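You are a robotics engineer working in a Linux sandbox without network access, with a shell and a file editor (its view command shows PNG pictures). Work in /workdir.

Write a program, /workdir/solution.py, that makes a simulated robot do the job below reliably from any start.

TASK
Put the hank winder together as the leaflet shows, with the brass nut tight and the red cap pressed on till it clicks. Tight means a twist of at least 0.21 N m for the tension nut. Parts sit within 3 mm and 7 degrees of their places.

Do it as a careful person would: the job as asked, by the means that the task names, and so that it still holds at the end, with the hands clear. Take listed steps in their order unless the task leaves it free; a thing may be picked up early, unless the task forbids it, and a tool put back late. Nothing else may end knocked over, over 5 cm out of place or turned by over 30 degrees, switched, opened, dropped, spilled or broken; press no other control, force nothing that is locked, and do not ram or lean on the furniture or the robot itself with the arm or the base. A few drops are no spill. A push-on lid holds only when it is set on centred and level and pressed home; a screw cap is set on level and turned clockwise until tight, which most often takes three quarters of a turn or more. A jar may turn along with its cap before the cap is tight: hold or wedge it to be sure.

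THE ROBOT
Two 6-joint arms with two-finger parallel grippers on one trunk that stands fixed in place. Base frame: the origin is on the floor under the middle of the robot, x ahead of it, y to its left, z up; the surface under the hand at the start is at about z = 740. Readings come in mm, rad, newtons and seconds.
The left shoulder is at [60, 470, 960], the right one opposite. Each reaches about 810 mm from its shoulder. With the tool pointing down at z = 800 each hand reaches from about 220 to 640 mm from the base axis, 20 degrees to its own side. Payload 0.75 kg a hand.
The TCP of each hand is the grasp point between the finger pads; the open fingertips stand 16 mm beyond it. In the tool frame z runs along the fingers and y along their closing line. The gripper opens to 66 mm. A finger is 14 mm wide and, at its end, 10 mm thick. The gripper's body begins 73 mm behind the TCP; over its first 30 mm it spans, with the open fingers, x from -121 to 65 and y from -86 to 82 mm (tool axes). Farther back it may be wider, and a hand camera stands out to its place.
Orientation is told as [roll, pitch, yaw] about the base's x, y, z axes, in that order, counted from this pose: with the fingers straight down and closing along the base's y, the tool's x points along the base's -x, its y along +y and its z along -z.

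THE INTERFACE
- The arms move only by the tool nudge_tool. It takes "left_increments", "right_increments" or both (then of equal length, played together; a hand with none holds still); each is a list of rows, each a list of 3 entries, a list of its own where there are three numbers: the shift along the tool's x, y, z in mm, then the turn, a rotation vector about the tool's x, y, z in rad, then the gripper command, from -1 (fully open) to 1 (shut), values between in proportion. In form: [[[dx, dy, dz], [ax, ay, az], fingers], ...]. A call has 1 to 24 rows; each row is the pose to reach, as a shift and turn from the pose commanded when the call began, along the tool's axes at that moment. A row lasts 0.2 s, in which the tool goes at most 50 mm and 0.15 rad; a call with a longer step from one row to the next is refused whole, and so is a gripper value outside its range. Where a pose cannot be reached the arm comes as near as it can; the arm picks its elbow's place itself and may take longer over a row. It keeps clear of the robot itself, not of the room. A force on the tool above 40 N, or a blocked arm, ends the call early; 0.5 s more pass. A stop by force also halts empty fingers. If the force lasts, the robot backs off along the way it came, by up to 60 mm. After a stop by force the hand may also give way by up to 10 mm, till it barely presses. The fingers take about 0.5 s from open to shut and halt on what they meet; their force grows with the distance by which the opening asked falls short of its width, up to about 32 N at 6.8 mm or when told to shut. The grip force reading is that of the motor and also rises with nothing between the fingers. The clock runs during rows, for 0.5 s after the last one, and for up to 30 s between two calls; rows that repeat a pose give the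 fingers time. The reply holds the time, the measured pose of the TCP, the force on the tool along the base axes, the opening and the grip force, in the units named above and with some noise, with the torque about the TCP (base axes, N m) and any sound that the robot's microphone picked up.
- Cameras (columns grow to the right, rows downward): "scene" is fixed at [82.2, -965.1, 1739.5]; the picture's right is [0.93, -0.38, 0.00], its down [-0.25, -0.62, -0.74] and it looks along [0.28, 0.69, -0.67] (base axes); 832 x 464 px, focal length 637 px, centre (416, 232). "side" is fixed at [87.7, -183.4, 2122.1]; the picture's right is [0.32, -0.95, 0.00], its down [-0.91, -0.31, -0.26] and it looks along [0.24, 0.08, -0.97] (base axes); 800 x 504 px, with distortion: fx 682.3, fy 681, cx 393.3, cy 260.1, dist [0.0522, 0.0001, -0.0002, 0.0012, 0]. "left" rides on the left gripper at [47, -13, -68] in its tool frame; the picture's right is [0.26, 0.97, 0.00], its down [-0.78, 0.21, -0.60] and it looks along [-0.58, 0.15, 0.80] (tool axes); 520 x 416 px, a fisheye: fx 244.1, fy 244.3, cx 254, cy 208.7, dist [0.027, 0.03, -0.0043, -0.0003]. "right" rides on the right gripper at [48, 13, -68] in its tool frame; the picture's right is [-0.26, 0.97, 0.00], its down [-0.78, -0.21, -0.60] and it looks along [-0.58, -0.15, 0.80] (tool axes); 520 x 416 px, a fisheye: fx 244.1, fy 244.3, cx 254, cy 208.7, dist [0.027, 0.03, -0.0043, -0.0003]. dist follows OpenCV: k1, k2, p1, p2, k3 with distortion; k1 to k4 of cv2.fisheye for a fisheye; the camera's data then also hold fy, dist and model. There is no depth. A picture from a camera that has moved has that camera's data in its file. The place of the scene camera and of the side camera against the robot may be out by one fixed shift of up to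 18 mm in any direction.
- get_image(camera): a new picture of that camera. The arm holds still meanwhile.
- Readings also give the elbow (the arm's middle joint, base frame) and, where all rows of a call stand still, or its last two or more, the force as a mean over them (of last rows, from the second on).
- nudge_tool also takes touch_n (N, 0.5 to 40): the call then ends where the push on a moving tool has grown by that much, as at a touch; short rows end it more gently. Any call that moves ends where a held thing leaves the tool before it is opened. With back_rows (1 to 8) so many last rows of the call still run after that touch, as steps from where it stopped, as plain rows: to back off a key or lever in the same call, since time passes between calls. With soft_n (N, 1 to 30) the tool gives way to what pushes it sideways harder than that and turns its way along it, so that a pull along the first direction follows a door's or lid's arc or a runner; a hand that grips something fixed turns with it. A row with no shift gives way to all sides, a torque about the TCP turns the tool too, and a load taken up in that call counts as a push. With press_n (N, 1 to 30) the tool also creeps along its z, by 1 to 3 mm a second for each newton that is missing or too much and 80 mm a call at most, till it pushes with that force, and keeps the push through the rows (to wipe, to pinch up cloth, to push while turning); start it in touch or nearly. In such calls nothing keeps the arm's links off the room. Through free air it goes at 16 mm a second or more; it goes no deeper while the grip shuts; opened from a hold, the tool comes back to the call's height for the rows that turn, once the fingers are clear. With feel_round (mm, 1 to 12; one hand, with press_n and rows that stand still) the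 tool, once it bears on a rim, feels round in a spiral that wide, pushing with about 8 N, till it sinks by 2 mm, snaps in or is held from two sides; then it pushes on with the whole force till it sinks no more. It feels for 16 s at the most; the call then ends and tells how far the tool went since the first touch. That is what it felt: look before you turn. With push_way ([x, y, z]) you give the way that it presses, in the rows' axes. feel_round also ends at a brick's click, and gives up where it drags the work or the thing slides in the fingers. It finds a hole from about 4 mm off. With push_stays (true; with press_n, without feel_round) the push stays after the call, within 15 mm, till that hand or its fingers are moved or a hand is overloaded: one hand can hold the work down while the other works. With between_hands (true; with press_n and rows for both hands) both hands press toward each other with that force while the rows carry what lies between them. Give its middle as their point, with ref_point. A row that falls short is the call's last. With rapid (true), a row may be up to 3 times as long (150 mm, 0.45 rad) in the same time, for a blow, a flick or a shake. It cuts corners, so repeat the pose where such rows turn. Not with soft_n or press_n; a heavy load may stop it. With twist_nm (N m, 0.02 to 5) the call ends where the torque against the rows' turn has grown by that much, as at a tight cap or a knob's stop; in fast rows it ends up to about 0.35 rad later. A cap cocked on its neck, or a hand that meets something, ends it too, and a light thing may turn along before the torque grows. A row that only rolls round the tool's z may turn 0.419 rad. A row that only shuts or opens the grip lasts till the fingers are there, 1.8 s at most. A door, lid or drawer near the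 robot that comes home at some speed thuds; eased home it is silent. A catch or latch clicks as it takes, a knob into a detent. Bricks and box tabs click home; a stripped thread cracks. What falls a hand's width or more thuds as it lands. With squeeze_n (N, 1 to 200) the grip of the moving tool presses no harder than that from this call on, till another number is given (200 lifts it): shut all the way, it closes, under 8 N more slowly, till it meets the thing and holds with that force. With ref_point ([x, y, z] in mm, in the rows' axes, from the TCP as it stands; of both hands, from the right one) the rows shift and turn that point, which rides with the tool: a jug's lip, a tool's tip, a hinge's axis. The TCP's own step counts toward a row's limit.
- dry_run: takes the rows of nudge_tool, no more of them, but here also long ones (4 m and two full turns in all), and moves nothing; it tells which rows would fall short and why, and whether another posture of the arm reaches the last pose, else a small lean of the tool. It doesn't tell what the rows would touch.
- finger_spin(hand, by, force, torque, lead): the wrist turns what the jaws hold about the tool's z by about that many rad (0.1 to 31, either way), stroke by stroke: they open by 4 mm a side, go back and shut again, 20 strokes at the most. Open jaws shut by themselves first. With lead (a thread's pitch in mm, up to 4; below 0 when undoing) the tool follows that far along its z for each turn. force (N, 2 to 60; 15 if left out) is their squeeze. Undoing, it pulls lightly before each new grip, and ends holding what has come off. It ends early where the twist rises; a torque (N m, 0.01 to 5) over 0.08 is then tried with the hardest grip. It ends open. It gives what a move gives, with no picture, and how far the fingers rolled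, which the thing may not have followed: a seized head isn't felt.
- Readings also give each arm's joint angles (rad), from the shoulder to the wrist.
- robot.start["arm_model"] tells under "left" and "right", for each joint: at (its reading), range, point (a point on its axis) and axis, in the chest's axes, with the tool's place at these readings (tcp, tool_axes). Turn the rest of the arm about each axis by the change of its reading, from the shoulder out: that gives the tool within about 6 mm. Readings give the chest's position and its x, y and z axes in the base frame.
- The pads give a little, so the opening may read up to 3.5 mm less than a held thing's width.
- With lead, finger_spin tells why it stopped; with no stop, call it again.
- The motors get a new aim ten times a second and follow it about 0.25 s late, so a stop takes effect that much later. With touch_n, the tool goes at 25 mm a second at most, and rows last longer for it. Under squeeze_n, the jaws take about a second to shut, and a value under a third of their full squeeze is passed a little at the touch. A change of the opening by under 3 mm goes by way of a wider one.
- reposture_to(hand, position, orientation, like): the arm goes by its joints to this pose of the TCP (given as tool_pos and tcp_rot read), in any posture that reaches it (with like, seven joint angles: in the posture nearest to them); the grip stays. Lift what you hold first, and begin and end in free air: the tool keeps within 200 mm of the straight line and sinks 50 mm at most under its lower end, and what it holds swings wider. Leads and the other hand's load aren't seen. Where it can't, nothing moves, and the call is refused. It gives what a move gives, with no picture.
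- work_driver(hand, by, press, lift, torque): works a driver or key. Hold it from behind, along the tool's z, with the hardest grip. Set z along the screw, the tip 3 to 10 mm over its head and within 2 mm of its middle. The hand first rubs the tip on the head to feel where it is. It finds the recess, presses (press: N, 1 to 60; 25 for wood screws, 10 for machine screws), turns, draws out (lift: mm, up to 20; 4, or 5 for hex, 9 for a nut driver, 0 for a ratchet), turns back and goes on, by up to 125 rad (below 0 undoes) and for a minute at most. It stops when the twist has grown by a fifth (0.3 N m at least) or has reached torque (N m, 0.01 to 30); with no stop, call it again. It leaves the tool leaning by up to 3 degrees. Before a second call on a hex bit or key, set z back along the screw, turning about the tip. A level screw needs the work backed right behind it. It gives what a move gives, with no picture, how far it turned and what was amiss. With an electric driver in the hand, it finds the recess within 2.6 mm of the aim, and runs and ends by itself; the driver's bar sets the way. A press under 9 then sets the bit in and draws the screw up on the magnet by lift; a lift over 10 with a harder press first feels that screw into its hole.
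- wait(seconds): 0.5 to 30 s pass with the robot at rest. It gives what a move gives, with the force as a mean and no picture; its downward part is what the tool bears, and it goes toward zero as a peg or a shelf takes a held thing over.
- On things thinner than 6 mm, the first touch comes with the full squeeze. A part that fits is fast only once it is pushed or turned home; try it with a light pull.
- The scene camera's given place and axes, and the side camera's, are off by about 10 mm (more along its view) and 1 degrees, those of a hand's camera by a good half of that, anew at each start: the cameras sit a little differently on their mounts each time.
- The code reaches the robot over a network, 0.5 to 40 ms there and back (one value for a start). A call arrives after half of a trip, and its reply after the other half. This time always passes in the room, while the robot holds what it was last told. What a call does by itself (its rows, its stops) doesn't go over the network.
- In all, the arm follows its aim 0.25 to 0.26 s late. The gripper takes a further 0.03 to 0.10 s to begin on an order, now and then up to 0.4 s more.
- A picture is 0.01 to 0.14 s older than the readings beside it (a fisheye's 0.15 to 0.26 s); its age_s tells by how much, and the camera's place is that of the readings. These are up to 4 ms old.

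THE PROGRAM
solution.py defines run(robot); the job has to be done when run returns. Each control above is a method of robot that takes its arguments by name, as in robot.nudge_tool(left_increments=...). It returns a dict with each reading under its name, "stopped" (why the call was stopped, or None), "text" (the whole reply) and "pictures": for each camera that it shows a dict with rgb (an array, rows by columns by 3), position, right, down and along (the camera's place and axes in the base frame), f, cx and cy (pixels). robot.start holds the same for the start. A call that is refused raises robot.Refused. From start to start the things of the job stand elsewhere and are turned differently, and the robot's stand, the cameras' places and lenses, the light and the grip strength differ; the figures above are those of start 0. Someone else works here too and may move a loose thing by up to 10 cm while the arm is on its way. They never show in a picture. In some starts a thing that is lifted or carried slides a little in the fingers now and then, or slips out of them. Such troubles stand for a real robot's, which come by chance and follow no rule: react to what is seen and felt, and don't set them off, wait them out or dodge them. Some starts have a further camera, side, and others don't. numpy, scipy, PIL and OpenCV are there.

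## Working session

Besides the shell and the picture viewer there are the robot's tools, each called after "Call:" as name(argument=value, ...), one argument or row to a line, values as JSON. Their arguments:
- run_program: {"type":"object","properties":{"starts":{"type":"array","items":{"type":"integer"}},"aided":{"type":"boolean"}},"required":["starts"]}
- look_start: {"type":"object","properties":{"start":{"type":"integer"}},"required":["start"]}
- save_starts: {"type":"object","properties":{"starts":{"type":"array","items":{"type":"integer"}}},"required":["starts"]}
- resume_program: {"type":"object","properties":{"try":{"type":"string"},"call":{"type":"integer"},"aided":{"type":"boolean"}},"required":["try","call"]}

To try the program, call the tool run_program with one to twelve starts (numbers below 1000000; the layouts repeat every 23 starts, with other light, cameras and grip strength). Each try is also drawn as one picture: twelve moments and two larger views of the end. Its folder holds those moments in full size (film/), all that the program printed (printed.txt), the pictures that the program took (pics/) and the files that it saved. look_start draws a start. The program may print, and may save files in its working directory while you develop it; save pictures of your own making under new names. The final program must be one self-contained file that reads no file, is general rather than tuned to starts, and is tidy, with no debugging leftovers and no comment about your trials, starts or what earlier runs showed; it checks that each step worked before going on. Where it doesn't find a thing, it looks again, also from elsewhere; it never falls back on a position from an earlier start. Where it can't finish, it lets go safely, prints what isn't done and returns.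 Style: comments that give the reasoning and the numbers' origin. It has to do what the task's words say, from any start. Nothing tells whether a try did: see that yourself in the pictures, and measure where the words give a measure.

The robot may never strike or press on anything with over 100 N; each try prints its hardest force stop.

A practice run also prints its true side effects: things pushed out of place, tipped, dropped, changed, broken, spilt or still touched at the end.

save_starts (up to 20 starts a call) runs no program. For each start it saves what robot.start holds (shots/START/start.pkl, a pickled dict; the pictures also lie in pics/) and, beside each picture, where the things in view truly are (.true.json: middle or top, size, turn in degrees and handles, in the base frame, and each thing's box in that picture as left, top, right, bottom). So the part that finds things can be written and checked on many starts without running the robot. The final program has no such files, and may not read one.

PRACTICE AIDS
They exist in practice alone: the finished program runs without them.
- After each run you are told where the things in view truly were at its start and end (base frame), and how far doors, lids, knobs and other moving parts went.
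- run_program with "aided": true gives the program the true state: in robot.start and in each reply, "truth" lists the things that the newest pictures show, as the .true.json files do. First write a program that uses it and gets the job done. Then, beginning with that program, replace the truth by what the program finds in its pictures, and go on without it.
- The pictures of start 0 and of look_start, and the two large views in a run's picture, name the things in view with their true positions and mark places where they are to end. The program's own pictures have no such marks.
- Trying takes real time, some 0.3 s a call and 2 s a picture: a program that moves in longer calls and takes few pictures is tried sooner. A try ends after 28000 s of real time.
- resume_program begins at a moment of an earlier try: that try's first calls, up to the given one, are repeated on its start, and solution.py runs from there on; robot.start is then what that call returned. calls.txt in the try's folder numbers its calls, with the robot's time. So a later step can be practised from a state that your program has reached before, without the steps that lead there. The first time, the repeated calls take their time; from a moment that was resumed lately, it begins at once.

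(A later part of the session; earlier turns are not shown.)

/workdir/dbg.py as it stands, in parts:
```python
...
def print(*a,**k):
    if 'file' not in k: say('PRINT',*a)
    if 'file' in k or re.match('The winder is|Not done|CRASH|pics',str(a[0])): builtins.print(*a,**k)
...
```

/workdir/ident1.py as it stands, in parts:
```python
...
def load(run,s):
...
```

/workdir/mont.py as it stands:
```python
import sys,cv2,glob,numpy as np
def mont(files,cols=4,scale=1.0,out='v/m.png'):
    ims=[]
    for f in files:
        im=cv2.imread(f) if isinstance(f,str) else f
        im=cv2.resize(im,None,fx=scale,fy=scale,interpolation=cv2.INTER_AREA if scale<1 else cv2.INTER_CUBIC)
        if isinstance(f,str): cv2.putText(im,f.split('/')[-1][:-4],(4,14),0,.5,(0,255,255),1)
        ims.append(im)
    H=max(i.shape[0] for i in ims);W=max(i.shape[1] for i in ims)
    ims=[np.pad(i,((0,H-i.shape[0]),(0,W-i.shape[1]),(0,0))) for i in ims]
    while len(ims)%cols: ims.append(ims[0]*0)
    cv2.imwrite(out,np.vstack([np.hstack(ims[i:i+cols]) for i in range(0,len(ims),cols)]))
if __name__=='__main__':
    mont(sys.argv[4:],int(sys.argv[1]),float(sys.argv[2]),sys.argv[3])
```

Call:
run_program(
  starts=[2001,2002,2003,2005,2006,2008,2009,2012,2019,2022,2023,2038],
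  aided=false,
)

```text
start 2001: the program ran to its end; ended at 1415 s after 911 calls; force stops 0; side effects: none; picture: runs/033_start2001/film.png
truly, at the start (base frame, mm): cork drag washer middle [405.0, 86.0, 755.0], turned 110.0 degrees; feed spool middle [649.0, -45.0, 760.0], turned -63.0 degrees; tension cone middle [308.0, -43.0, 748.0], turned 107.0 degrees; line guide middle [560.0, -130.0, 782.0], turned -90.0 degrees; arm bush middle [451.0, 192.0, 754.0], turned -41.0 degrees; winding arm middle [580.0, 98.0, 760.0], turned 11.0 degrees; hank peg middle [310.0, 182.0, 773.0], turned -110.0 degrees; hank peg middle [574.0, -226.0, 773.0], turned 65.0 degrees; tension nut middle [511.0, 20.0, 758.0], turned 85.0 degrees; spindle cap middle [299.0, 77.0, 749.0], turned -137.0 degrees; winder parts board middle [470.0, -5.0, 752.0], turned -90.0 degrees; winder base middle [460.0, -365.0, 787.0], turned -90.0 degrees
truly, at the end (base frame, mm): cork drag washer middle [459.0, -249.0, 760.0], turned 42.0 degrees; feed spool middle [460.0, -250.0, 786.0], turned 124.0 degrees; tension cone middle [459.0, -250.0, 814.0], turned 55.0 degrees; line guide middle [460.0, -312.0, 787.0], turned -90.0 degrees; arm bush middle [460.0, -429.0, 768.0], turned -121.0 degrees; winding arm middle [459.0, -430.0, 790.0], turned -90.0 degrees; hank peg middle [460.0, -494.0, 816.0], turned -75.0 degrees; hank peg middle [459.0, -365.0, 816.0], turned 72.0 degrees; tension nut middle [460.0, -249.0, 831.0], turned 26.0 degrees; spindle cap middle [460.0, -429.0, 808.0], turned -155.0 degrees; winder base middle [460.0, -364.0, 787.0], turned -90.0 degrees; yellow beaded hook middle [377.0, -658.0, 756.0], turned -82.0 degrees; blue beaded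 hook middle [462.0, -676.0, 756.0], turned -96.0 degrees; yellow rig braid middle [390.0, -763.0, 750.0]; red beaded hook middle [559.0, -662.0, 756.0], turned -76.0 degrees
The winder is put together.

start 2002: the program ran to its end; ended at 5411 s after 2736 calls; force stops 0; side effects: winder bush on the floor; picture: runs/033_start2002/film.png
truly, at the start (base frame, mm): cork drag washer middle [362.0, -80.0, 753.0], turned -160.0 degrees; feed spool middle [623.0, 67.0, 766.0], turned -97.0 degrees; tension cone middle [639.0, 195.0, 748.0], turned -98.0 degrees; line guide middle [560.0, -30.0, 782.0], turned -90.0 degrees; arm bush middle [302.0, 236.0, 753.0], turned -85.0 degrees; winding arm middle [460.0, 135.0, 765.0], turned -90.0 degrees; hank peg middle [535.0, 277.0, 773.0], turned 41.0 degrees; hank peg middle [577.0, -112.0, 773.0], turned -102.0 degrees; tension nut middle [345.0, 183.0, 758.0], turned -153.0 degrees; spindle cap middle [532.0, 42.0, 758.0], turned -47.0 degrees; winder parts board middle [470.0, 95.0, 752.0], turned -90.0 degrees; winder base middle [460.0, -265.0, 787.0], turned -90.0 degrees
truly, at the end (base frame, mm): cork drag washer middle [460.0, -149.0, 760.0], turned 147.0 degrees; feed spool middle [460.0, -149.0, 786.0], turned 83.0 degrees; tension cone middle [461.0, -150.0, 814.0], turned -104.0 degrees; line guide middle [461.0, -212.0, 787.0], turned -91.0 degrees; arm bush middle [967.0, 258.0, 13.0], turned 15.0 degrees; winding arm middle [460.0, 135.0, 765.0], turned -90.0 degrees; hank peg middle [535.0, 277.0, 773.0], turned 41.0 degrees; hank peg middle [577.0, -112.0, 773.0], turned -102.0 degrees; tension nut middle [461.0, -149.0, 831.0], turned 157.0 degrees; spindle cap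 middle [532.0, 42.0, 758.0], turned -47.0 degrees; yellow beaded hook middle [377.0, -558.0, 756.0], turned -82.0 degrees; blue beaded hook middle [463.0, -575.0, 756.0], turned -96.0 degrees; yellow rig braid middle [391.0, -663.0, 750.0]; winder base middle [460.0, -264.0, 787.0], turned -90.0 degrees; blue rig braid middle [471.0, -678.0, 750.0]; rig parts board middle [470.0, -675.0, 747.0], turned -90.0 degrees
The nut: not where it was: nut.
The nut: it is not between the fingers.
The bush: it is not between the fingers.
The bush: no way to take hold of it at [ 680. -243.  756.].
The bush: no way to take hold of it at [ 682. -235.  754.].
The bush: the fingers closed to 0.1 mm, not to its 26 mm.
The bush: the fingers closed to 0.0 mm, not to its 26 mm.
The bush: no way to take hold of it at [ 684. -212.  755.].
The bush: no way to take hold of it at [ 681. -225.  755.].
The bush: no way to take hold of it at [ 686. -223.  753.].
The bush: no way to take hold of it at [ 694. -189.  754.].
The bush: no way to take hold of it at [ 696. -184.  754.].
The bush: no way to take hold of it at [ 701. -164.  754.].
The bush: no way to take hold of it at [ 681. -215.  756.].
Not done: the bush could not be put on. Not on the winder: bush, winding arm, red cap, peg, peg.

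start 2003: the program ran to its end; ended at 1277 s after 786 calls; force stops 0; side effects: none; picture: runs/033_start2003/film.png
truly, at the start (base frame, mm): cork drag washer middle [344.0, -1.0, 754.0], turned -108.0 degrees; feed spool middle [572.0, 161.0, 769.0], turned 95.0 degrees; tension cone middle [611.0, -104.0, 748.0], turned 69.0 degrees; line guide middle [576.0, -24.0, 782.0], turned -92.0 degrees; arm bush middle [358.0, 130.0, 763.0], turned -2.0 degrees; winding arm middle [480.0, 143.0, 765.0], turned -92.0 degrees; hank peg middle [531.0, 49.0, 782.0], turned -140.0 degrees; hank peg middle [390.0, 286.0, 773.0], turned 73.0 degrees; tension nut middle [418.0, 55.0, 758.0], turned -78.0 degrees; spindle cap middle [497.0, -48.0, 758.0], turned -54.0 degrees; winder parts board middle [489.0, 103.0, 752.0], turned -92.0 degrees; winder base middle [460.0, -265.0, 787.0], turned -90.0 degrees
truly, at the end (base frame, mm): cork drag washer middle [460.0, -150.0, 760.0], turned -81.0 degrees; feed spool middle [460.0, -150.0, 786.0], turned -52.0 degrees; tension cone middle [460.0, -150.0, 814.0], turned 161.0 degrees; line guide middle [460.0, -213.0, 787.0], turned 90.0 degrees; arm bush middle [460.0, -330.0, 768.0], turned -52.0 degrees; winding arm middle [460.0, -330.0, 790.0], turned 90.0 degrees; hank peg middle [459.0, -265.0, 816.0], turned -180.0 degrees; hank peg middle [460.0, -395.0, 816.0], turned 6.0 degrees; tension nut middle [460.0, -150.0, 831.0], turned -106.0 degrees; spindle cap middle [460.0, -330.0, 808.0], turned -34.0 degrees; yellow beaded hook middle [377.0, -558.0, 756.0], turned -82.0 degrees; blue beaded hook middle [462.0, -576.0, 756.0], turned -96.0 degrees; yellow rig braid middle [390.0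, -663.0, 750.0]; winder base middle [460.0, -265.0, 787.0], turned -90.0 degrees; rig parts board middle [470.0, -675.0, 747.0], turned -90.0 degrees; red beaded hook middle [559.0, -562.0, 756.0], turned -76.0 degrees
The winder is put together.

start 2005: the program ran to its end; ended at 1308 s after 823 calls; force stops 0; side effects: none; picture: runs/033_start2005/film.png
truly, at the start (base frame, mm): cork drag washer middle [375.0, -25.0, 755.0], turned -90.0 degrees; feed spool middle [569.0, 174.0, 769.0], turned 165.0 degrees; tension cone middle [490.0, 29.0, 757.0], turned -160.0 degrees; line guide middle [560.0, -30.0, 782.0], turned -90.0 degrees; arm bush middle [377.0, -105.0, 753.0], turned 17.0 degrees; winding arm middle [621.0, -74.0, 756.0], turned 176.0 degrees; hank peg middle [637.0, 115.0, 773.0], turned -70.0 degrees; hank peg middle [546.0, -126.0, 773.0], turned -165.0 degrees; tension nut middle [317.0, 285.0, 749.0], turned -24.0 degrees; spindle cap middle [519.0, 85.0, 758.0], turned 87.0 degrees; winder parts board middle [470.0, 95.0, 752.0], turned -90.0 degrees; winder base middle [460.0, -265.0, 787.0], turned -90.0 degrees
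truly, at the end (base frame, mm): cork drag washer middle [459.0, -150.0, 760.0], turned -102.0 degrees; feed spool middle [460.0, -150.0, 786.0], turned -62.0 degrees; tension cone middle [460.0, -150.0, 814.0], turned 157.0 degrees; line guide middle [460.0, -213.0, 787.0], turned -90.0 degrees; arm bush middle [460.0, -330.0, 768.0], turned 126.0 degrees; winding arm middle [460.0, -330.0, 790.0], turned -91.0 degrees; hank peg middle [460.0, -266.0, 816.0], turned -77.0 degrees; hank peg middle [458.0, -396.0, 816.0], turned 41.0 degrees; tension nut middle [460.0, -150.0, 831.0], turned -96.0 degrees; spindle cap middle [460.0, -330.0, 808.0], turned 14.0 degrees; yellow beaded hook middle [377.0, -558.0, 756.0], turned -82.0 degrees; blue beaded hook middle [462.0, -576.0, 756.0], turned -96.0 degrees; yellow rig braid middle [390.0, -663.0, 750.0]; winder base middle [460.0, -265.0, 787.0], turned -90.0 degrees; rig parts board middle [470.0, -675.0, 747.0], turned -90.0 degrees; red beaded hook middle [559.0, -562.0, 756.0], turned -76.0 degrees
The winder is put together.

start 2006: the program ran to its end; ended at 1333 s after 777 calls; force stops 0; side effects: none; picture: runs/033_start2006/film.png
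truly, at the start (base frame, mm): cork drag washer middle [307.0, 87.0, 746.0], turned 119.0 degrees; feed spool middle [530.0, -12.0, 769.0], turned 110.0 degrees; tension cone middle [411.0, 199.0, 748.0], turned 39.0 degrees; line guide middle [560.0, -130.0, 782.0], turned -90.0 degrees; arm bush middle [299.0, -119.0, 753.0], turned -84.0 degrees; winding arm middle [460.0, 35.0, 765.0], turned -90.0 degrees; hank peg middle [352.0, -72.0, 782.0], turned 6.0 degrees; hank peg middle [620.0, 86.0, 773.0], turned 80.0 degrees; tension nut middle [480.0, -97.0, 758.0], turned -139.0 degrees; spindle cap middle [405.0, -196.0, 751.0], turned -179.0 degrees; winder base middle [460.0, -365.0, 787.0], turned -90.0 degrees; winder parts board middle [470.0, -5.0, 752.0], turned -90.0 degrees
truly, at the end (base frame, mm): cork drag washer middle [459.0, -249.0, 760.0], turned 24.0 degrees; feed spool middle [459.0, -250.0, 786.0], turned 58.0 degrees; tension cone middle [459.0, -250.0, 814.0], turned -35.0 degrees; line guide middle [460.0, -313.0, 787.0], turned 90.0 degrees; arm bush middle [459.0, -430.0, 768.0], turned 25.0 degrees; winding arm middle [460.0, -430.0, 790.0], turned 90.0 degrees; hank peg middle [460.0, -496.0, 816.0], turned -59.0 degrees; hank peg middle [459.0, -365.0, 816.0], turned 15.0 degrees; tension nut middle [459.0, -250.0, 831.0], turned 174.0 degrees; spindle cap middle [460.0, -430.0, 808.0], turned 145.0 degrees; yellow beaded hook middle [377.0, -658.0, 756.0], turned -82.0 degrees; winder base middle [460.0, -365.0, 787.0], turned -90.0 degrees; blue beaded hook middle [462.0, -676.0, 756.0], turned -96.0 degrees; yellow rig braid middle [390.0, -763.0, 750.0]; red beaded hook middle [559.0, -662.0, 756.0], turned -76.0 degrees
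The winding arm: the fingers closed to 30.4 mm, not to its 28 mm.
The winder is put together.

start 2008: the program ran to its end; ended at 1265 s after 766 calls; force stops 0; side effects: none; picture: runs/033_start2008/film.png
truly, at the start (base frame, mm): cork drag washer middle [362.0, -99.0, 746.0], turned -136.0 degrees; feed spool middle [459.0, 263.0, 769.0], turned -100.0 degrees; tension cone middle [619.0, 126.0, 754.0], turned -134.0 degrees; line guide middle [560.0, -30.0, 782.0], turned -90.0 degrees; arm bush middle [314.0, 4.0, 754.0], turned -10.0 degrees; winding arm middle [572.0, 20.0, 757.0], turned -180.0 degrees; hank peg middle [566.0, 261.0, 782.0], turned 149.0 degrees; hank peg middle [298.0, -57.0, 773.0], turned 148.0 degrees; tension nut middle [510.0, 78.0, 758.0], turned -60.0 degrees; spindle cap middle [303.0, 59.0, 749.0], turned -149.0 degrees; winder parts board middle [470.0, 95.0, 752.0], turned -90.0 degrees; winder base middle [460.0, -265.0, 787.0], turned -90.0 degrees
truly, at the end (base frame, mm): cork drag washer middle [460.0, -149.0, 760.0], turned -155.0 degrees; feed spool middle [459.0, -150.0, 786.0], turned -158.0 degrees; tension cone middle [460.0, -150.0, 814.0], turned -137.0 degrees; line guide middle [460.0, -213.0, 787.0], turned 90.0 degrees; arm bush middle [460.0, -330.0, 768.0], turned -56.0 degrees; winding arm middle [460.0, -330.0, 790.0], turned 90.0 degrees; hank peg middle [461.0, -265.0, 816.0], turned 80.0 degrees; hank peg middle [460.0, -395.0, 816.0], turned 94.0 degrees; tension nut middle [460.0, -150.0, 831.0], turned -138.0 degrees; spindle cap middle [460.0, -330.0, 808.0], turned -145.0 degrees; yellow beaded hook middle [377.0, -558.0, 756.0], turned -82.0 degrees;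 blue beaded hook middle [462.0, -576.0, 756.0], turned -96.0 degrees; yellow rig braid middle [390.0, -663.0, 750.0]; winder base middle [460.0, -265.0, 787.0], turned -90.0 degrees; blue rig braid middle [470.0, -678.0, 750.0]; rig parts board middle [470.0, -675.0, 747.0], turned -90.0 degrees
The spool: not where it was: spool.
The winder is put together.

start 2009: the program ran to its end; ended at 1340 s after 780 calls; force stops 0; side effects: none; picture: runs/033_start2009/film.png
truly, at the start (base frame, mm): cork drag washer middle [614.0, -80.0, 754.0], turned 45.0 degrees; feed spool middle [657.0, 97.0, 760.0], turned -153.0 degrees; tension cone middle [341.0, 18.0, 757.0], turned -18.0 degrees; line guide middle [560.0, -130.0, 782.0], turned -90.0 degrees; arm bush middle [437.0, -108.0, 763.0], turned 148.0 degrees; winding arm middle [431.0, 79.0, 762.0], turned 101.0 degrees; hank peg middle [336.0, 142.0, 782.0], turned -171.0 degrees; hank peg middle [473.0, -35.0, 782.0], turned -96.0 degrees; tension nut middle [320.0, -75.0, 753.0], turned 8.0 degrees; spindle cap middle [308.0, -33.0, 751.0], turned 92.0 degrees; winder base middle [460.0, -365.0, 787.0], turned -90.0 degrees; winder parts board middle [470.0, -5.0, 752.0], turned -90.0 degrees; yellow beaded hook middle [377.0, -658.0, 756.0], turned -82.0 degrees
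truly, at the end (base frame, mm): cork drag washer middle [460.0, -250.0, 760.0], turned 160.0 degrees; feed spool middle [460.0, -250.0, 786.0], turned 118.0 degrees; tension cone middle [460.0, -250.0, 814.0], turned 46.0 degrees; line guide middle [460.0, -313.0, 787.0], turned -90.0 degrees; arm bush middle [459.0, -430.0, 768.0], turned 114.0 degrees; winding arm middle [460.0, -430.0, 790.0], turned 91.0 degrees; hank peg middle [462.0, -496.0, 816.0], turned -80.0 degrees; hank peg middle [459.0, -366.0, 816.0], turned -132.0 degrees; tension nut middle [460.0, -250.0, 831.0], turned 39.0 degrees; spindle cap middle [460.0, -430.0, 808.0], turned 171.0 degrees; yellow beaded hook middle [377.0, -658.0, 756.0], turned -82.0 degrees; winder base middle [460.0, -365.0, 787.0], turned -90.0 degrees; blue beaded hook middle [462.0, -676.0, 756.0], turned -96.0 degrees; yellow rig braid middle [390.0, -763.0, 750.0]; red beaded hook middle [559.0, -662.0, 756.0], turned -76.0 degrees
The winding arm: not where it was: winding arm.
The peg: not where it was: peg.
The winder is put together.

start 2012: the program ran to its end; ended at 1083 s after 669 calls; force stops 0; side effects: none; picture: runs/033_start2012/film.png
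truly, at the start (base frame, mm): cork drag washer middle [492.0, -115.0, 755.0], turned 152.0 degrees; feed spool middle [446.0, 137.0, 769.0], turned -131.0 degrees; tension cone middle [349.0, 93.0, 757.0], turned 103.0 degrees; line guide middle [560.0, -130.0, 782.0], turned -90.0 degrees; arm bush middle [339.0, 197.0, 754.0], turned -7.0 degrees; winding arm middle [483.0, -7.0, 765.0], turned -146.0 degrees; hank peg middle [552.0, -220.0, 773.0], turned 143.0 degrees; hank peg middle [616.0, 169.0, 773.0], turned 162.0 degrees; tension nut middle [319.0, -176.0, 751.0], turned -175.0 degrees; spindle cap middle [640.0, -153.0, 749.0], turned 53.0 degrees; winder base middle [460.0, -365.0, 787.0], turned -90.0 degrees; winder parts board middle [470.0, -5.0, 752.0], turned -90.0 degrees; red beaded hook middle [559.0, -662.0, 756.0], turned -76.0 degrees; blue beaded hook middle [462.0, -676.0, 756.0], turned -96.0 degrees; yellow beaded hook middle [377.0, -658.0, 756.0], turned -82.0 degrees; winder leaflet middle [777.0, -88.0, 873.0], turned -93.0 degrees
truly, at the end (base frame, mm): cork drag washer middle [460.0, -250.0, 760.0], turned -158.0 degrees; feed spool middle [460.0, -250.0, 786.0], turned 104.0 degrees; tension cone middle [460.0, -250.0, 814.0], turned -73.0 degrees; line guide middle [460.0, -313.0, 787.0], turned -90.0 degrees; arm bush middle [460.0, -431.0, 768.0], turned -68.0 degrees; winding arm middle [460.0, -430.0, 790.0], turned 90.0 degrees; hank peg middle [460.0, -495.0, 816.0], turned 116.0 degrees; hank peg middle [460.0, -365.0, 816.0], turned 102.0 degrees; tension nut middle [460.0, -250.0, 831.0], turned 168.0 degrees; spindle cap middle [460.0, -430.0, 808.0], turned -137.0 degrees; yellow beaded hook middle [377.0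, -658.0, 756.0], turned -82.0 degrees; winder base middle [460.0, -365.0, 787.0], turned -90.0 degrees; blue beaded hook middle [462.0, -676.0, 756.0], turned -96.0 degrees; yellow rig braid middle [390.0, -763.0, 750.0]; red beaded hook middle [559.0, -662.0, 756.0], turned -76.0 degrees
The winder is put together.

start 2019: the program ran to its end; ended at 1330 s after 824 calls; force stops 0; side effects: none; picture: runs/033_start2019/film.png
truly, at the start (base frame, mm): cork drag washer middle [395.0, 67.0, 755.0], turned -71.0 degrees; feed spool middle [337.0, 204.0, 769.0], turned 116.0 degrees; tension cone middle [378.0, -49.0, 757.0], turned 25.0 degrees; line guide middle [560.0, -30.0, 782.0], turned -90.0 degrees; arm bush middle [502.0, 29.0, 763.0], turned 80.0 degrees; winding arm middle [374.0, 288.0, 748.0], turned 1.0 degrees; hank peg middle [497.0, 67.0, 782.0], turned -2.0 degrees; hank peg middle [617.0, 206.0, 773.0], turned -16.0 degrees; tension nut middle [492.0, 250.0, 758.0], turned 99.0 degrees; spindle cap middle [602.0, 144.0, 758.0], turned 68.0 degrees; winder parts board middle [470.0, 95.0, 752.0], turned -90.0 degrees; winder base middle [460.0, -265.0, 787.0], turned -90.0 degrees
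truly, at the end (base frame, mm): cork drag washer middle [460.0, -149.0, 760.0], turned -104.0 degrees; feed spool middle [461.0, -150.0, 786.0], turned 55.0 degrees; tension cone middle [460.0, -151.0, 814.0], turned -96.0 degrees; line guide middle [460.0, -213.0, 787.0], turned -90.0 degrees; arm bush middle [459.0, -330.0, 768.0], turned 3.0 degrees; winding arm middle [460.0, -330.0, 790.0], turned -91.0 degrees; hank peg middle [458.0, -394.0, 816.0], turned -44.0 degrees; hank peg middle [461.0, -265.0, 816.0], turned -70.0 degrees; tension nut middle [460.0, -150.0, 831.0], turned 29.0 degrees; spindle cap middle [460.0, -330.0, 808.0], turned 2.0 degrees; yellow beaded hook middle [377.0, -558.0, 756.0], turned -82.0 degrees; blue beaded hook middle [462.0, -576.0, 756.0], turned -96.0 degrees; yellow rig braid middle [390.0, -663.0, 750.0]; winder base middle [460.0, -265.0, 787.0], turned -90.0 degrees; blue rig braid middle [470.0, -678.0, 750.0]; rig parts board middle [470.0, -675.0, 747.0], turned -90.0 degrees
The winder is put together.

start 2022: the program ran to its end; ended at 1370 s after 821 calls; force stops 0; side effects: none; picture: runs/033_start2022/film.png
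truly, at the start (base frame, mm): cork drag washer middle [399.0, -28.0, 755.0], turned -90.0 degrees; feed spool middle [359.0, 280.0, 766.0], turned -62.0 degrees; tension cone middle [433.0, 271.0, 755.0], turned 172.0 degrees; line guide middle [560.0, -30.0, 782.0], turned -90.0 degrees; arm bush middle [396.0, 68.0, 763.0], turned -173.0 degrees; winding arm middle [637.0, 51.0, 748.0], turned -96.0 degrees; hank peg middle [381.0, -73.0, 782.0], turned -175.0 degrees; hank peg middle [379.0, -117.0, 773.0], turned 92.0 degrees; tension nut middle [321.0, 169.0, 753.0], turned -91.0 degrees; spindle cap middle [307.0, -158.0, 749.0], turned 32.0 degrees; winder base middle [460.0, -265.0, 787.0], turned -90.0 degrees; winder parts board middle [470.0, 95.0, 752.0], turned -90.0 degrees
truly, at the end (base frame, mm): cork drag washer middle [459.0, -150.0, 760.0], turned -109.0 degrees; feed spool middle [459.0, -150.0, 786.0], turned 6.0 degrees; tension cone middle [460.0, -151.0, 814.0], turned -16.0 degrees; line guide middle [459.0, -213.0, 787.0], turned -89.0 degrees; arm bush middle [460.0, -330.0, 768.0], turned -169.0 degrees; winding arm middle [460.0, -330.0, 790.0], turned 89.0 degrees; hank peg middle [461.0, -265.0, 816.0], turned 134.0 degrees; hank peg middle [459.0, -396.0, 816.0], turned 74.0 degrees; tension nut middle [459.0, -150.0, 831.0], turned -158.0 degrees; spindle cap middle [460.0, -330.0, 808.0], turned -2.0 degrees; yellow beaded hook middle [377.0, -558.0, 756.0], turned -82.0 degrees; blue beaded hook middle [462.0, -576.0, 756.0], turned -96.0 degrees; yellow rig braid middle [390.0, -663.0, 750.0]; winder base middle [460.0, -265.0, 787.0], turned -90.0 degrees; blue rig braid middle [470.0, -678.0, 750.0]; rig parts board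 middle [470.0, -675.0, 747.0], turned -90.0 degrees
The winder is put together.

start 2023: the program ran to its end; ended at 1351 s after 825 calls; force stops 0; side effects: none; picture: runs/033_start2023/film.png
truly, at the start (base frame, mm): cork drag washer middle [320.0, -76.0, 752.0], turned 1.0 degrees; feed spool middle [601.0, 228.0, 766.0], turned -165.0 degrees; tension cone middle [390.0, 191.0, 757.0], turned -20.0 degrees; line guide middle [560.0, -80.0, 782.0], turned -90.0 degrees; arm bush middle [307.0, 185.0, 753.0], turned 80.0 degrees; winding arm middle [460.0, 85.0, 765.0], turned -90.0 degrees; hank peg middle [644.0, 108.0, 749.0], turned -80.0 degrees; hank peg middle [638.0, -29.0, 773.0], turned -46.0 degrees; tension nut middle [433.0, -33.0, 758.0], turned 33.0 degrees; spindle cap middle [618.0, -161.0, 749.0], turned 31.0 degrees; winder parts board middle [470.0, 45.0, 752.0], turned -90.0 degrees; winder base middle [460.0, -315.0, 787.0], turned -90.0 degrees
truly, at the end (base frame, mm): cork drag washer middle [459.0, -200.0, 760.0], turned 39.0 degrees; feed spool middle [459.0, -200.0, 786.0], turned -64.0 degrees; tension cone middle [459.0, -200.0, 814.0], turned 70.0 degrees; line guide middle [459.0, -263.0, 787.0], turned 90.0 degrees; arm bush middle [460.0, -380.0, 768.0], turned -26.0 degrees; winding arm middle [459.0, -380.0, 790.0], turned -90.0 degrees; hank peg middle [459.0, -315.0, 816.0], turned -75.0 degrees; hank peg middle [460.0, -445.0, 816.0], turned -169.0 degrees; tension nut middle [460.0, -200.0, 831.0], turned 5.0 degrees; spindle cap middle [460.0, -380.0, 808.0], turned -9.0 degrees; yellow beaded hook middle [377.0, -608.0, 756.0], turned -82.0 degrees; blue beaded hook middle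 [462.0, -626.0, 756.0], turned -96.0 degrees; winder base middle [460.0, -315.0, 787.0], turned -90.0 degrees; yellow rig braid middle [390.0, -713.0, 750.0]; red beaded hook middle [559.0, -612.0, 756.0], turned -76.0 degrees; blue rig braid middle [470.0, -728.0, 750.0]
The winder is put together.

start 2038: the program ran to its end; ended at 1600 s after 994 calls; force stops 1, the hardest at 40 N; side effects: none; picture: runs/033_start2038/film.png
truly, at the start (base frame, mm): cork drag washer middle [470.0, 165.0, 755.0], turned -33.0 degrees; feed spool middle [338.0, 352.0, 769.0], turned -98.0 degrees; tension cone middle [607.0, 146.0, 757.0], turned -96.0 degrees; line guide middle [560.0, 70.0, 782.0], turned -90.0 degrees; arm bush middle [303.0, 241.0, 754.0], turned -131.0 degrees; winding arm middle [551.0, 313.0, 764.0], turned -20.0 degrees; hank peg middle [373.0, 234.0, 782.0], turned -60.0 degrees; hank peg middle [625.0, 214.0, 773.0], turned 25.0 degrees; tension nut middle [322.0, 3.0, 749.0], turned -32.0 degrees; spindle cap middle [291.0, 143.0, 749.0], turned -103.0 degrees; winder base middle [460.0, -165.0, 787.0], turned -90.0 degrees; winder parts board middle [470.0, 195.0, 752.0], turned -90.0 degrees
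truly, at the end (base frame, mm): cork drag washer middle [459.0, -50.0, 760.0], turned -76.0 degrees; feed spool middle [459.0, -50.0, 786.0], turned -21.0 degrees; tension cone middle [459.0, -50.0, 814.0], turned 174.0 degrees; line guide middle [459.0, -113.0, 787.0], turned -90.0 degrees; arm bush middle [460.0, -230.0, 768.0], turned 166.0 degrees; winding arm middle [459.0, -230.0, 790.0], turned -91.0 degrees; hank peg middle [461.0, -165.0, 816.0], turned -106.0 degrees; hank peg middle [458.0, -296.0, 816.0], turned -6.0 degrees; tension nut middle [459.0, -50.0, 831.0], turned -64.0 degrees; spindle cap middle [460.0, -230.0, 808.0], turned 44.0 degrees; yellow beaded hook middle [377.0, -458.0, 756.0], turned -82.0 degrees; yellow rig braid middle [390.0, -563.0, 750.0]; blue beaded hook middle [462.0, -476.0, 756.0], turned -96.0 degrees; yellow lead weight middle [396.0, -647.0, 757.0], turned -104.0 degrees; blue rig braid middle [470.0, -578.0, 750.0]; rig parts board middle [470.0, -575.0, 747.0], turned -90.0 degrees
The spool: it is not between the fingers.
The winder is put together.
```

```bash
cd /workdir; wc -l runs/033_start2002/calls.txt; grep -n -i -E "left the tool|thud|heard" runs/033_start2002/calls.txt | head -20; sed -n 1,5p runs/033_start2002/calls.txt | cut -c1-200; ls runs/033_start2002/pics/*.png | wc -l; ls runs/033_start2002/pics/*.png | sed 's/.*\///; s/.png//' | sort -n | tr '\n' ' ' | cut -c1-1500
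```

```text
2736 runs/033_start2002/calls.txt
1 3.4 s nudge_tool
2 5.7 s nudge_tool
3 6.7 s wait
4 6.7 s get_image
5 10.9 s nudge_tool
669
000_left 000_right 000_scene 000_side 005_right 010_left 019_right 028_right 032_right 037_right 042_right 046_right 050_right 054_right 059_right 068_left 074_left 078_left 083_left 086_left 091_left 095_left 100_left 108_right 120_right 145_right 150_right 157_left 174_left 184_left 190_right 202_right 221_right 226_right 232_left 243_left 253_left 260_right 271_right 289_right 294_right 299_left 302_left 313_left 324_left 331_right 334_right 338_left 342_right 346_right 358_right 361_right 365_right 368_right 379_right 396_right 401_right 405_right 489_right 493_right 497_right 512_right 523_right 527_right 541_right 560_right 565_right 570_right 575_left 590_right 595_left 599_left 602_left 606_left 612_right 615_right 619_right 622_right 625_right 628_right 631_right 634_right 637_right 643_left 646_left 650_left 653_left 656_left 660_left 663_left 666_left 671_right 674_right 677_right 682_right 686_right 689_right 692_right 695_right 699_right 702_right 705_right 708_right 712_right 716_right 721_left 724_left 727_left 730_left 733_left 736_left 740_left 743_left 749_right 752_right 756_right 762_left 766_left 771_left 775_left 779_left 782_left 786_left 790_left 793_left 798_right 802_right 805_right 808_right 811_right 817_right 820_right 823_right 826_right 830_right 833_right 837_right 840_right 843_right 846_right 849_right 855_left 858_left 861_left 864_left 867_left 870_left 873_left 876_left 882_right 886_right 889_right 896_left 900_left 905_left 908_left 912_
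```

View /workdir/runs/033_start2002/film.png

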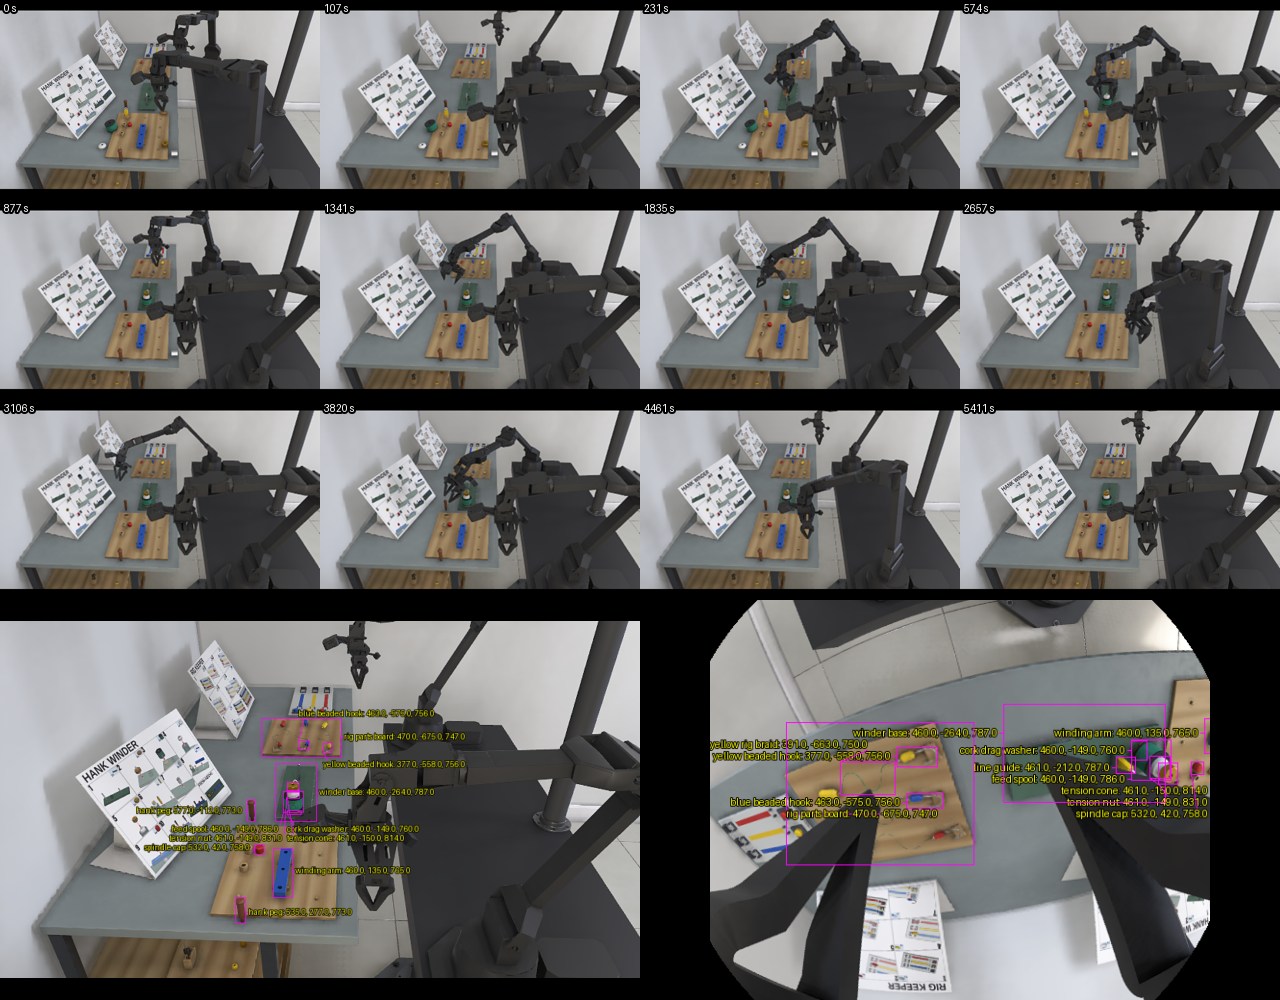

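```bash
cd /workdir/runs/033_start2002 && sed -n 565,612p calls.txt | awk '{printf "%s:%s:%s ", $1,$2,substr($4,1,3)}'; python - <<'EOF'
import json
for n in '560_right 565_right 570_right 575_left 590_right 595_left 599_left 602_left 606_left'.split():
    d=json.load(open(f'pics/{n}.json')); print(n,[round(x) for x in d['position']],[round(x,2) for x in d['along']])
EOF
cd /workdir; P=runs/033_start2002/pics; python mont.py 4 0.75 v/m.png $P/565_right.png $P/570_right.png $P/575_left.png $P/590_right.png $P/595_left.png $P/599_left.png $P/602_left.png $P/606_left.png
```

```text
565:976.4:get 566:979.8:nud 567:980.8:wai 568:980.8:get 569:985.5:nud 570:986.6:wai 571:986.6:get 572:990.4:nud 573:991.4:wai 574:991.4:get 575:993.7:nud 576:994.7:wai 577:994.7:get 578:996.8:nud 579:997.8:wai 580:997.8:get 581:1000.2:nud 582:1001.2:wai 583:1001.2:get 584:1006.6:nud 585:1010.3:nud 586:1015.7:nud 587:1018.8:nud 588:1019.8:wai 589:1019.8:get 590:1024.2:nud 591:1025.2:wai 592:1025.2:get 593:1028.2:nud 594:1029.2:wai 595:1029.2:get 596:1033.8:nud 597:1034.8:wai 598:1034.8:get 599:1037.0:nud 600:1038.0:wai 601:1038.0:get 602:1043.5:nud 603:1045.0:nud 604:1046.0:wai 605:1046.0:get 606:1050.5:nud 607:1051.6:wai 608:1051.6:get 609:1055.6:nud 610:1056.6:wai 611:1056.6:get 612:1063.5:nud 560_right [451, -260, 864] [0.12, 0.58, -0.81]
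565_right [451, -261, 931] [0.12, 0.58, -0.81]
570_right [352, -108, 1113] [0.58, -0.13, -0.81]
575_left [385, 252, 821] [-0.95, -0.2, -0.23]
590_right [355, -109, 1103] [0.56, -0.14, -0.82]
595_left [264, 248, 941] [0.59, -0.16, -0.79]
599_left [374, 281, 937] [-0.36, -0.56, -0.75]
602_left [343, 134, 989] [-0.4, 0.04, -0.92]
606_left [274, 395, 953] [0.41, -0.77, -0.49]
```

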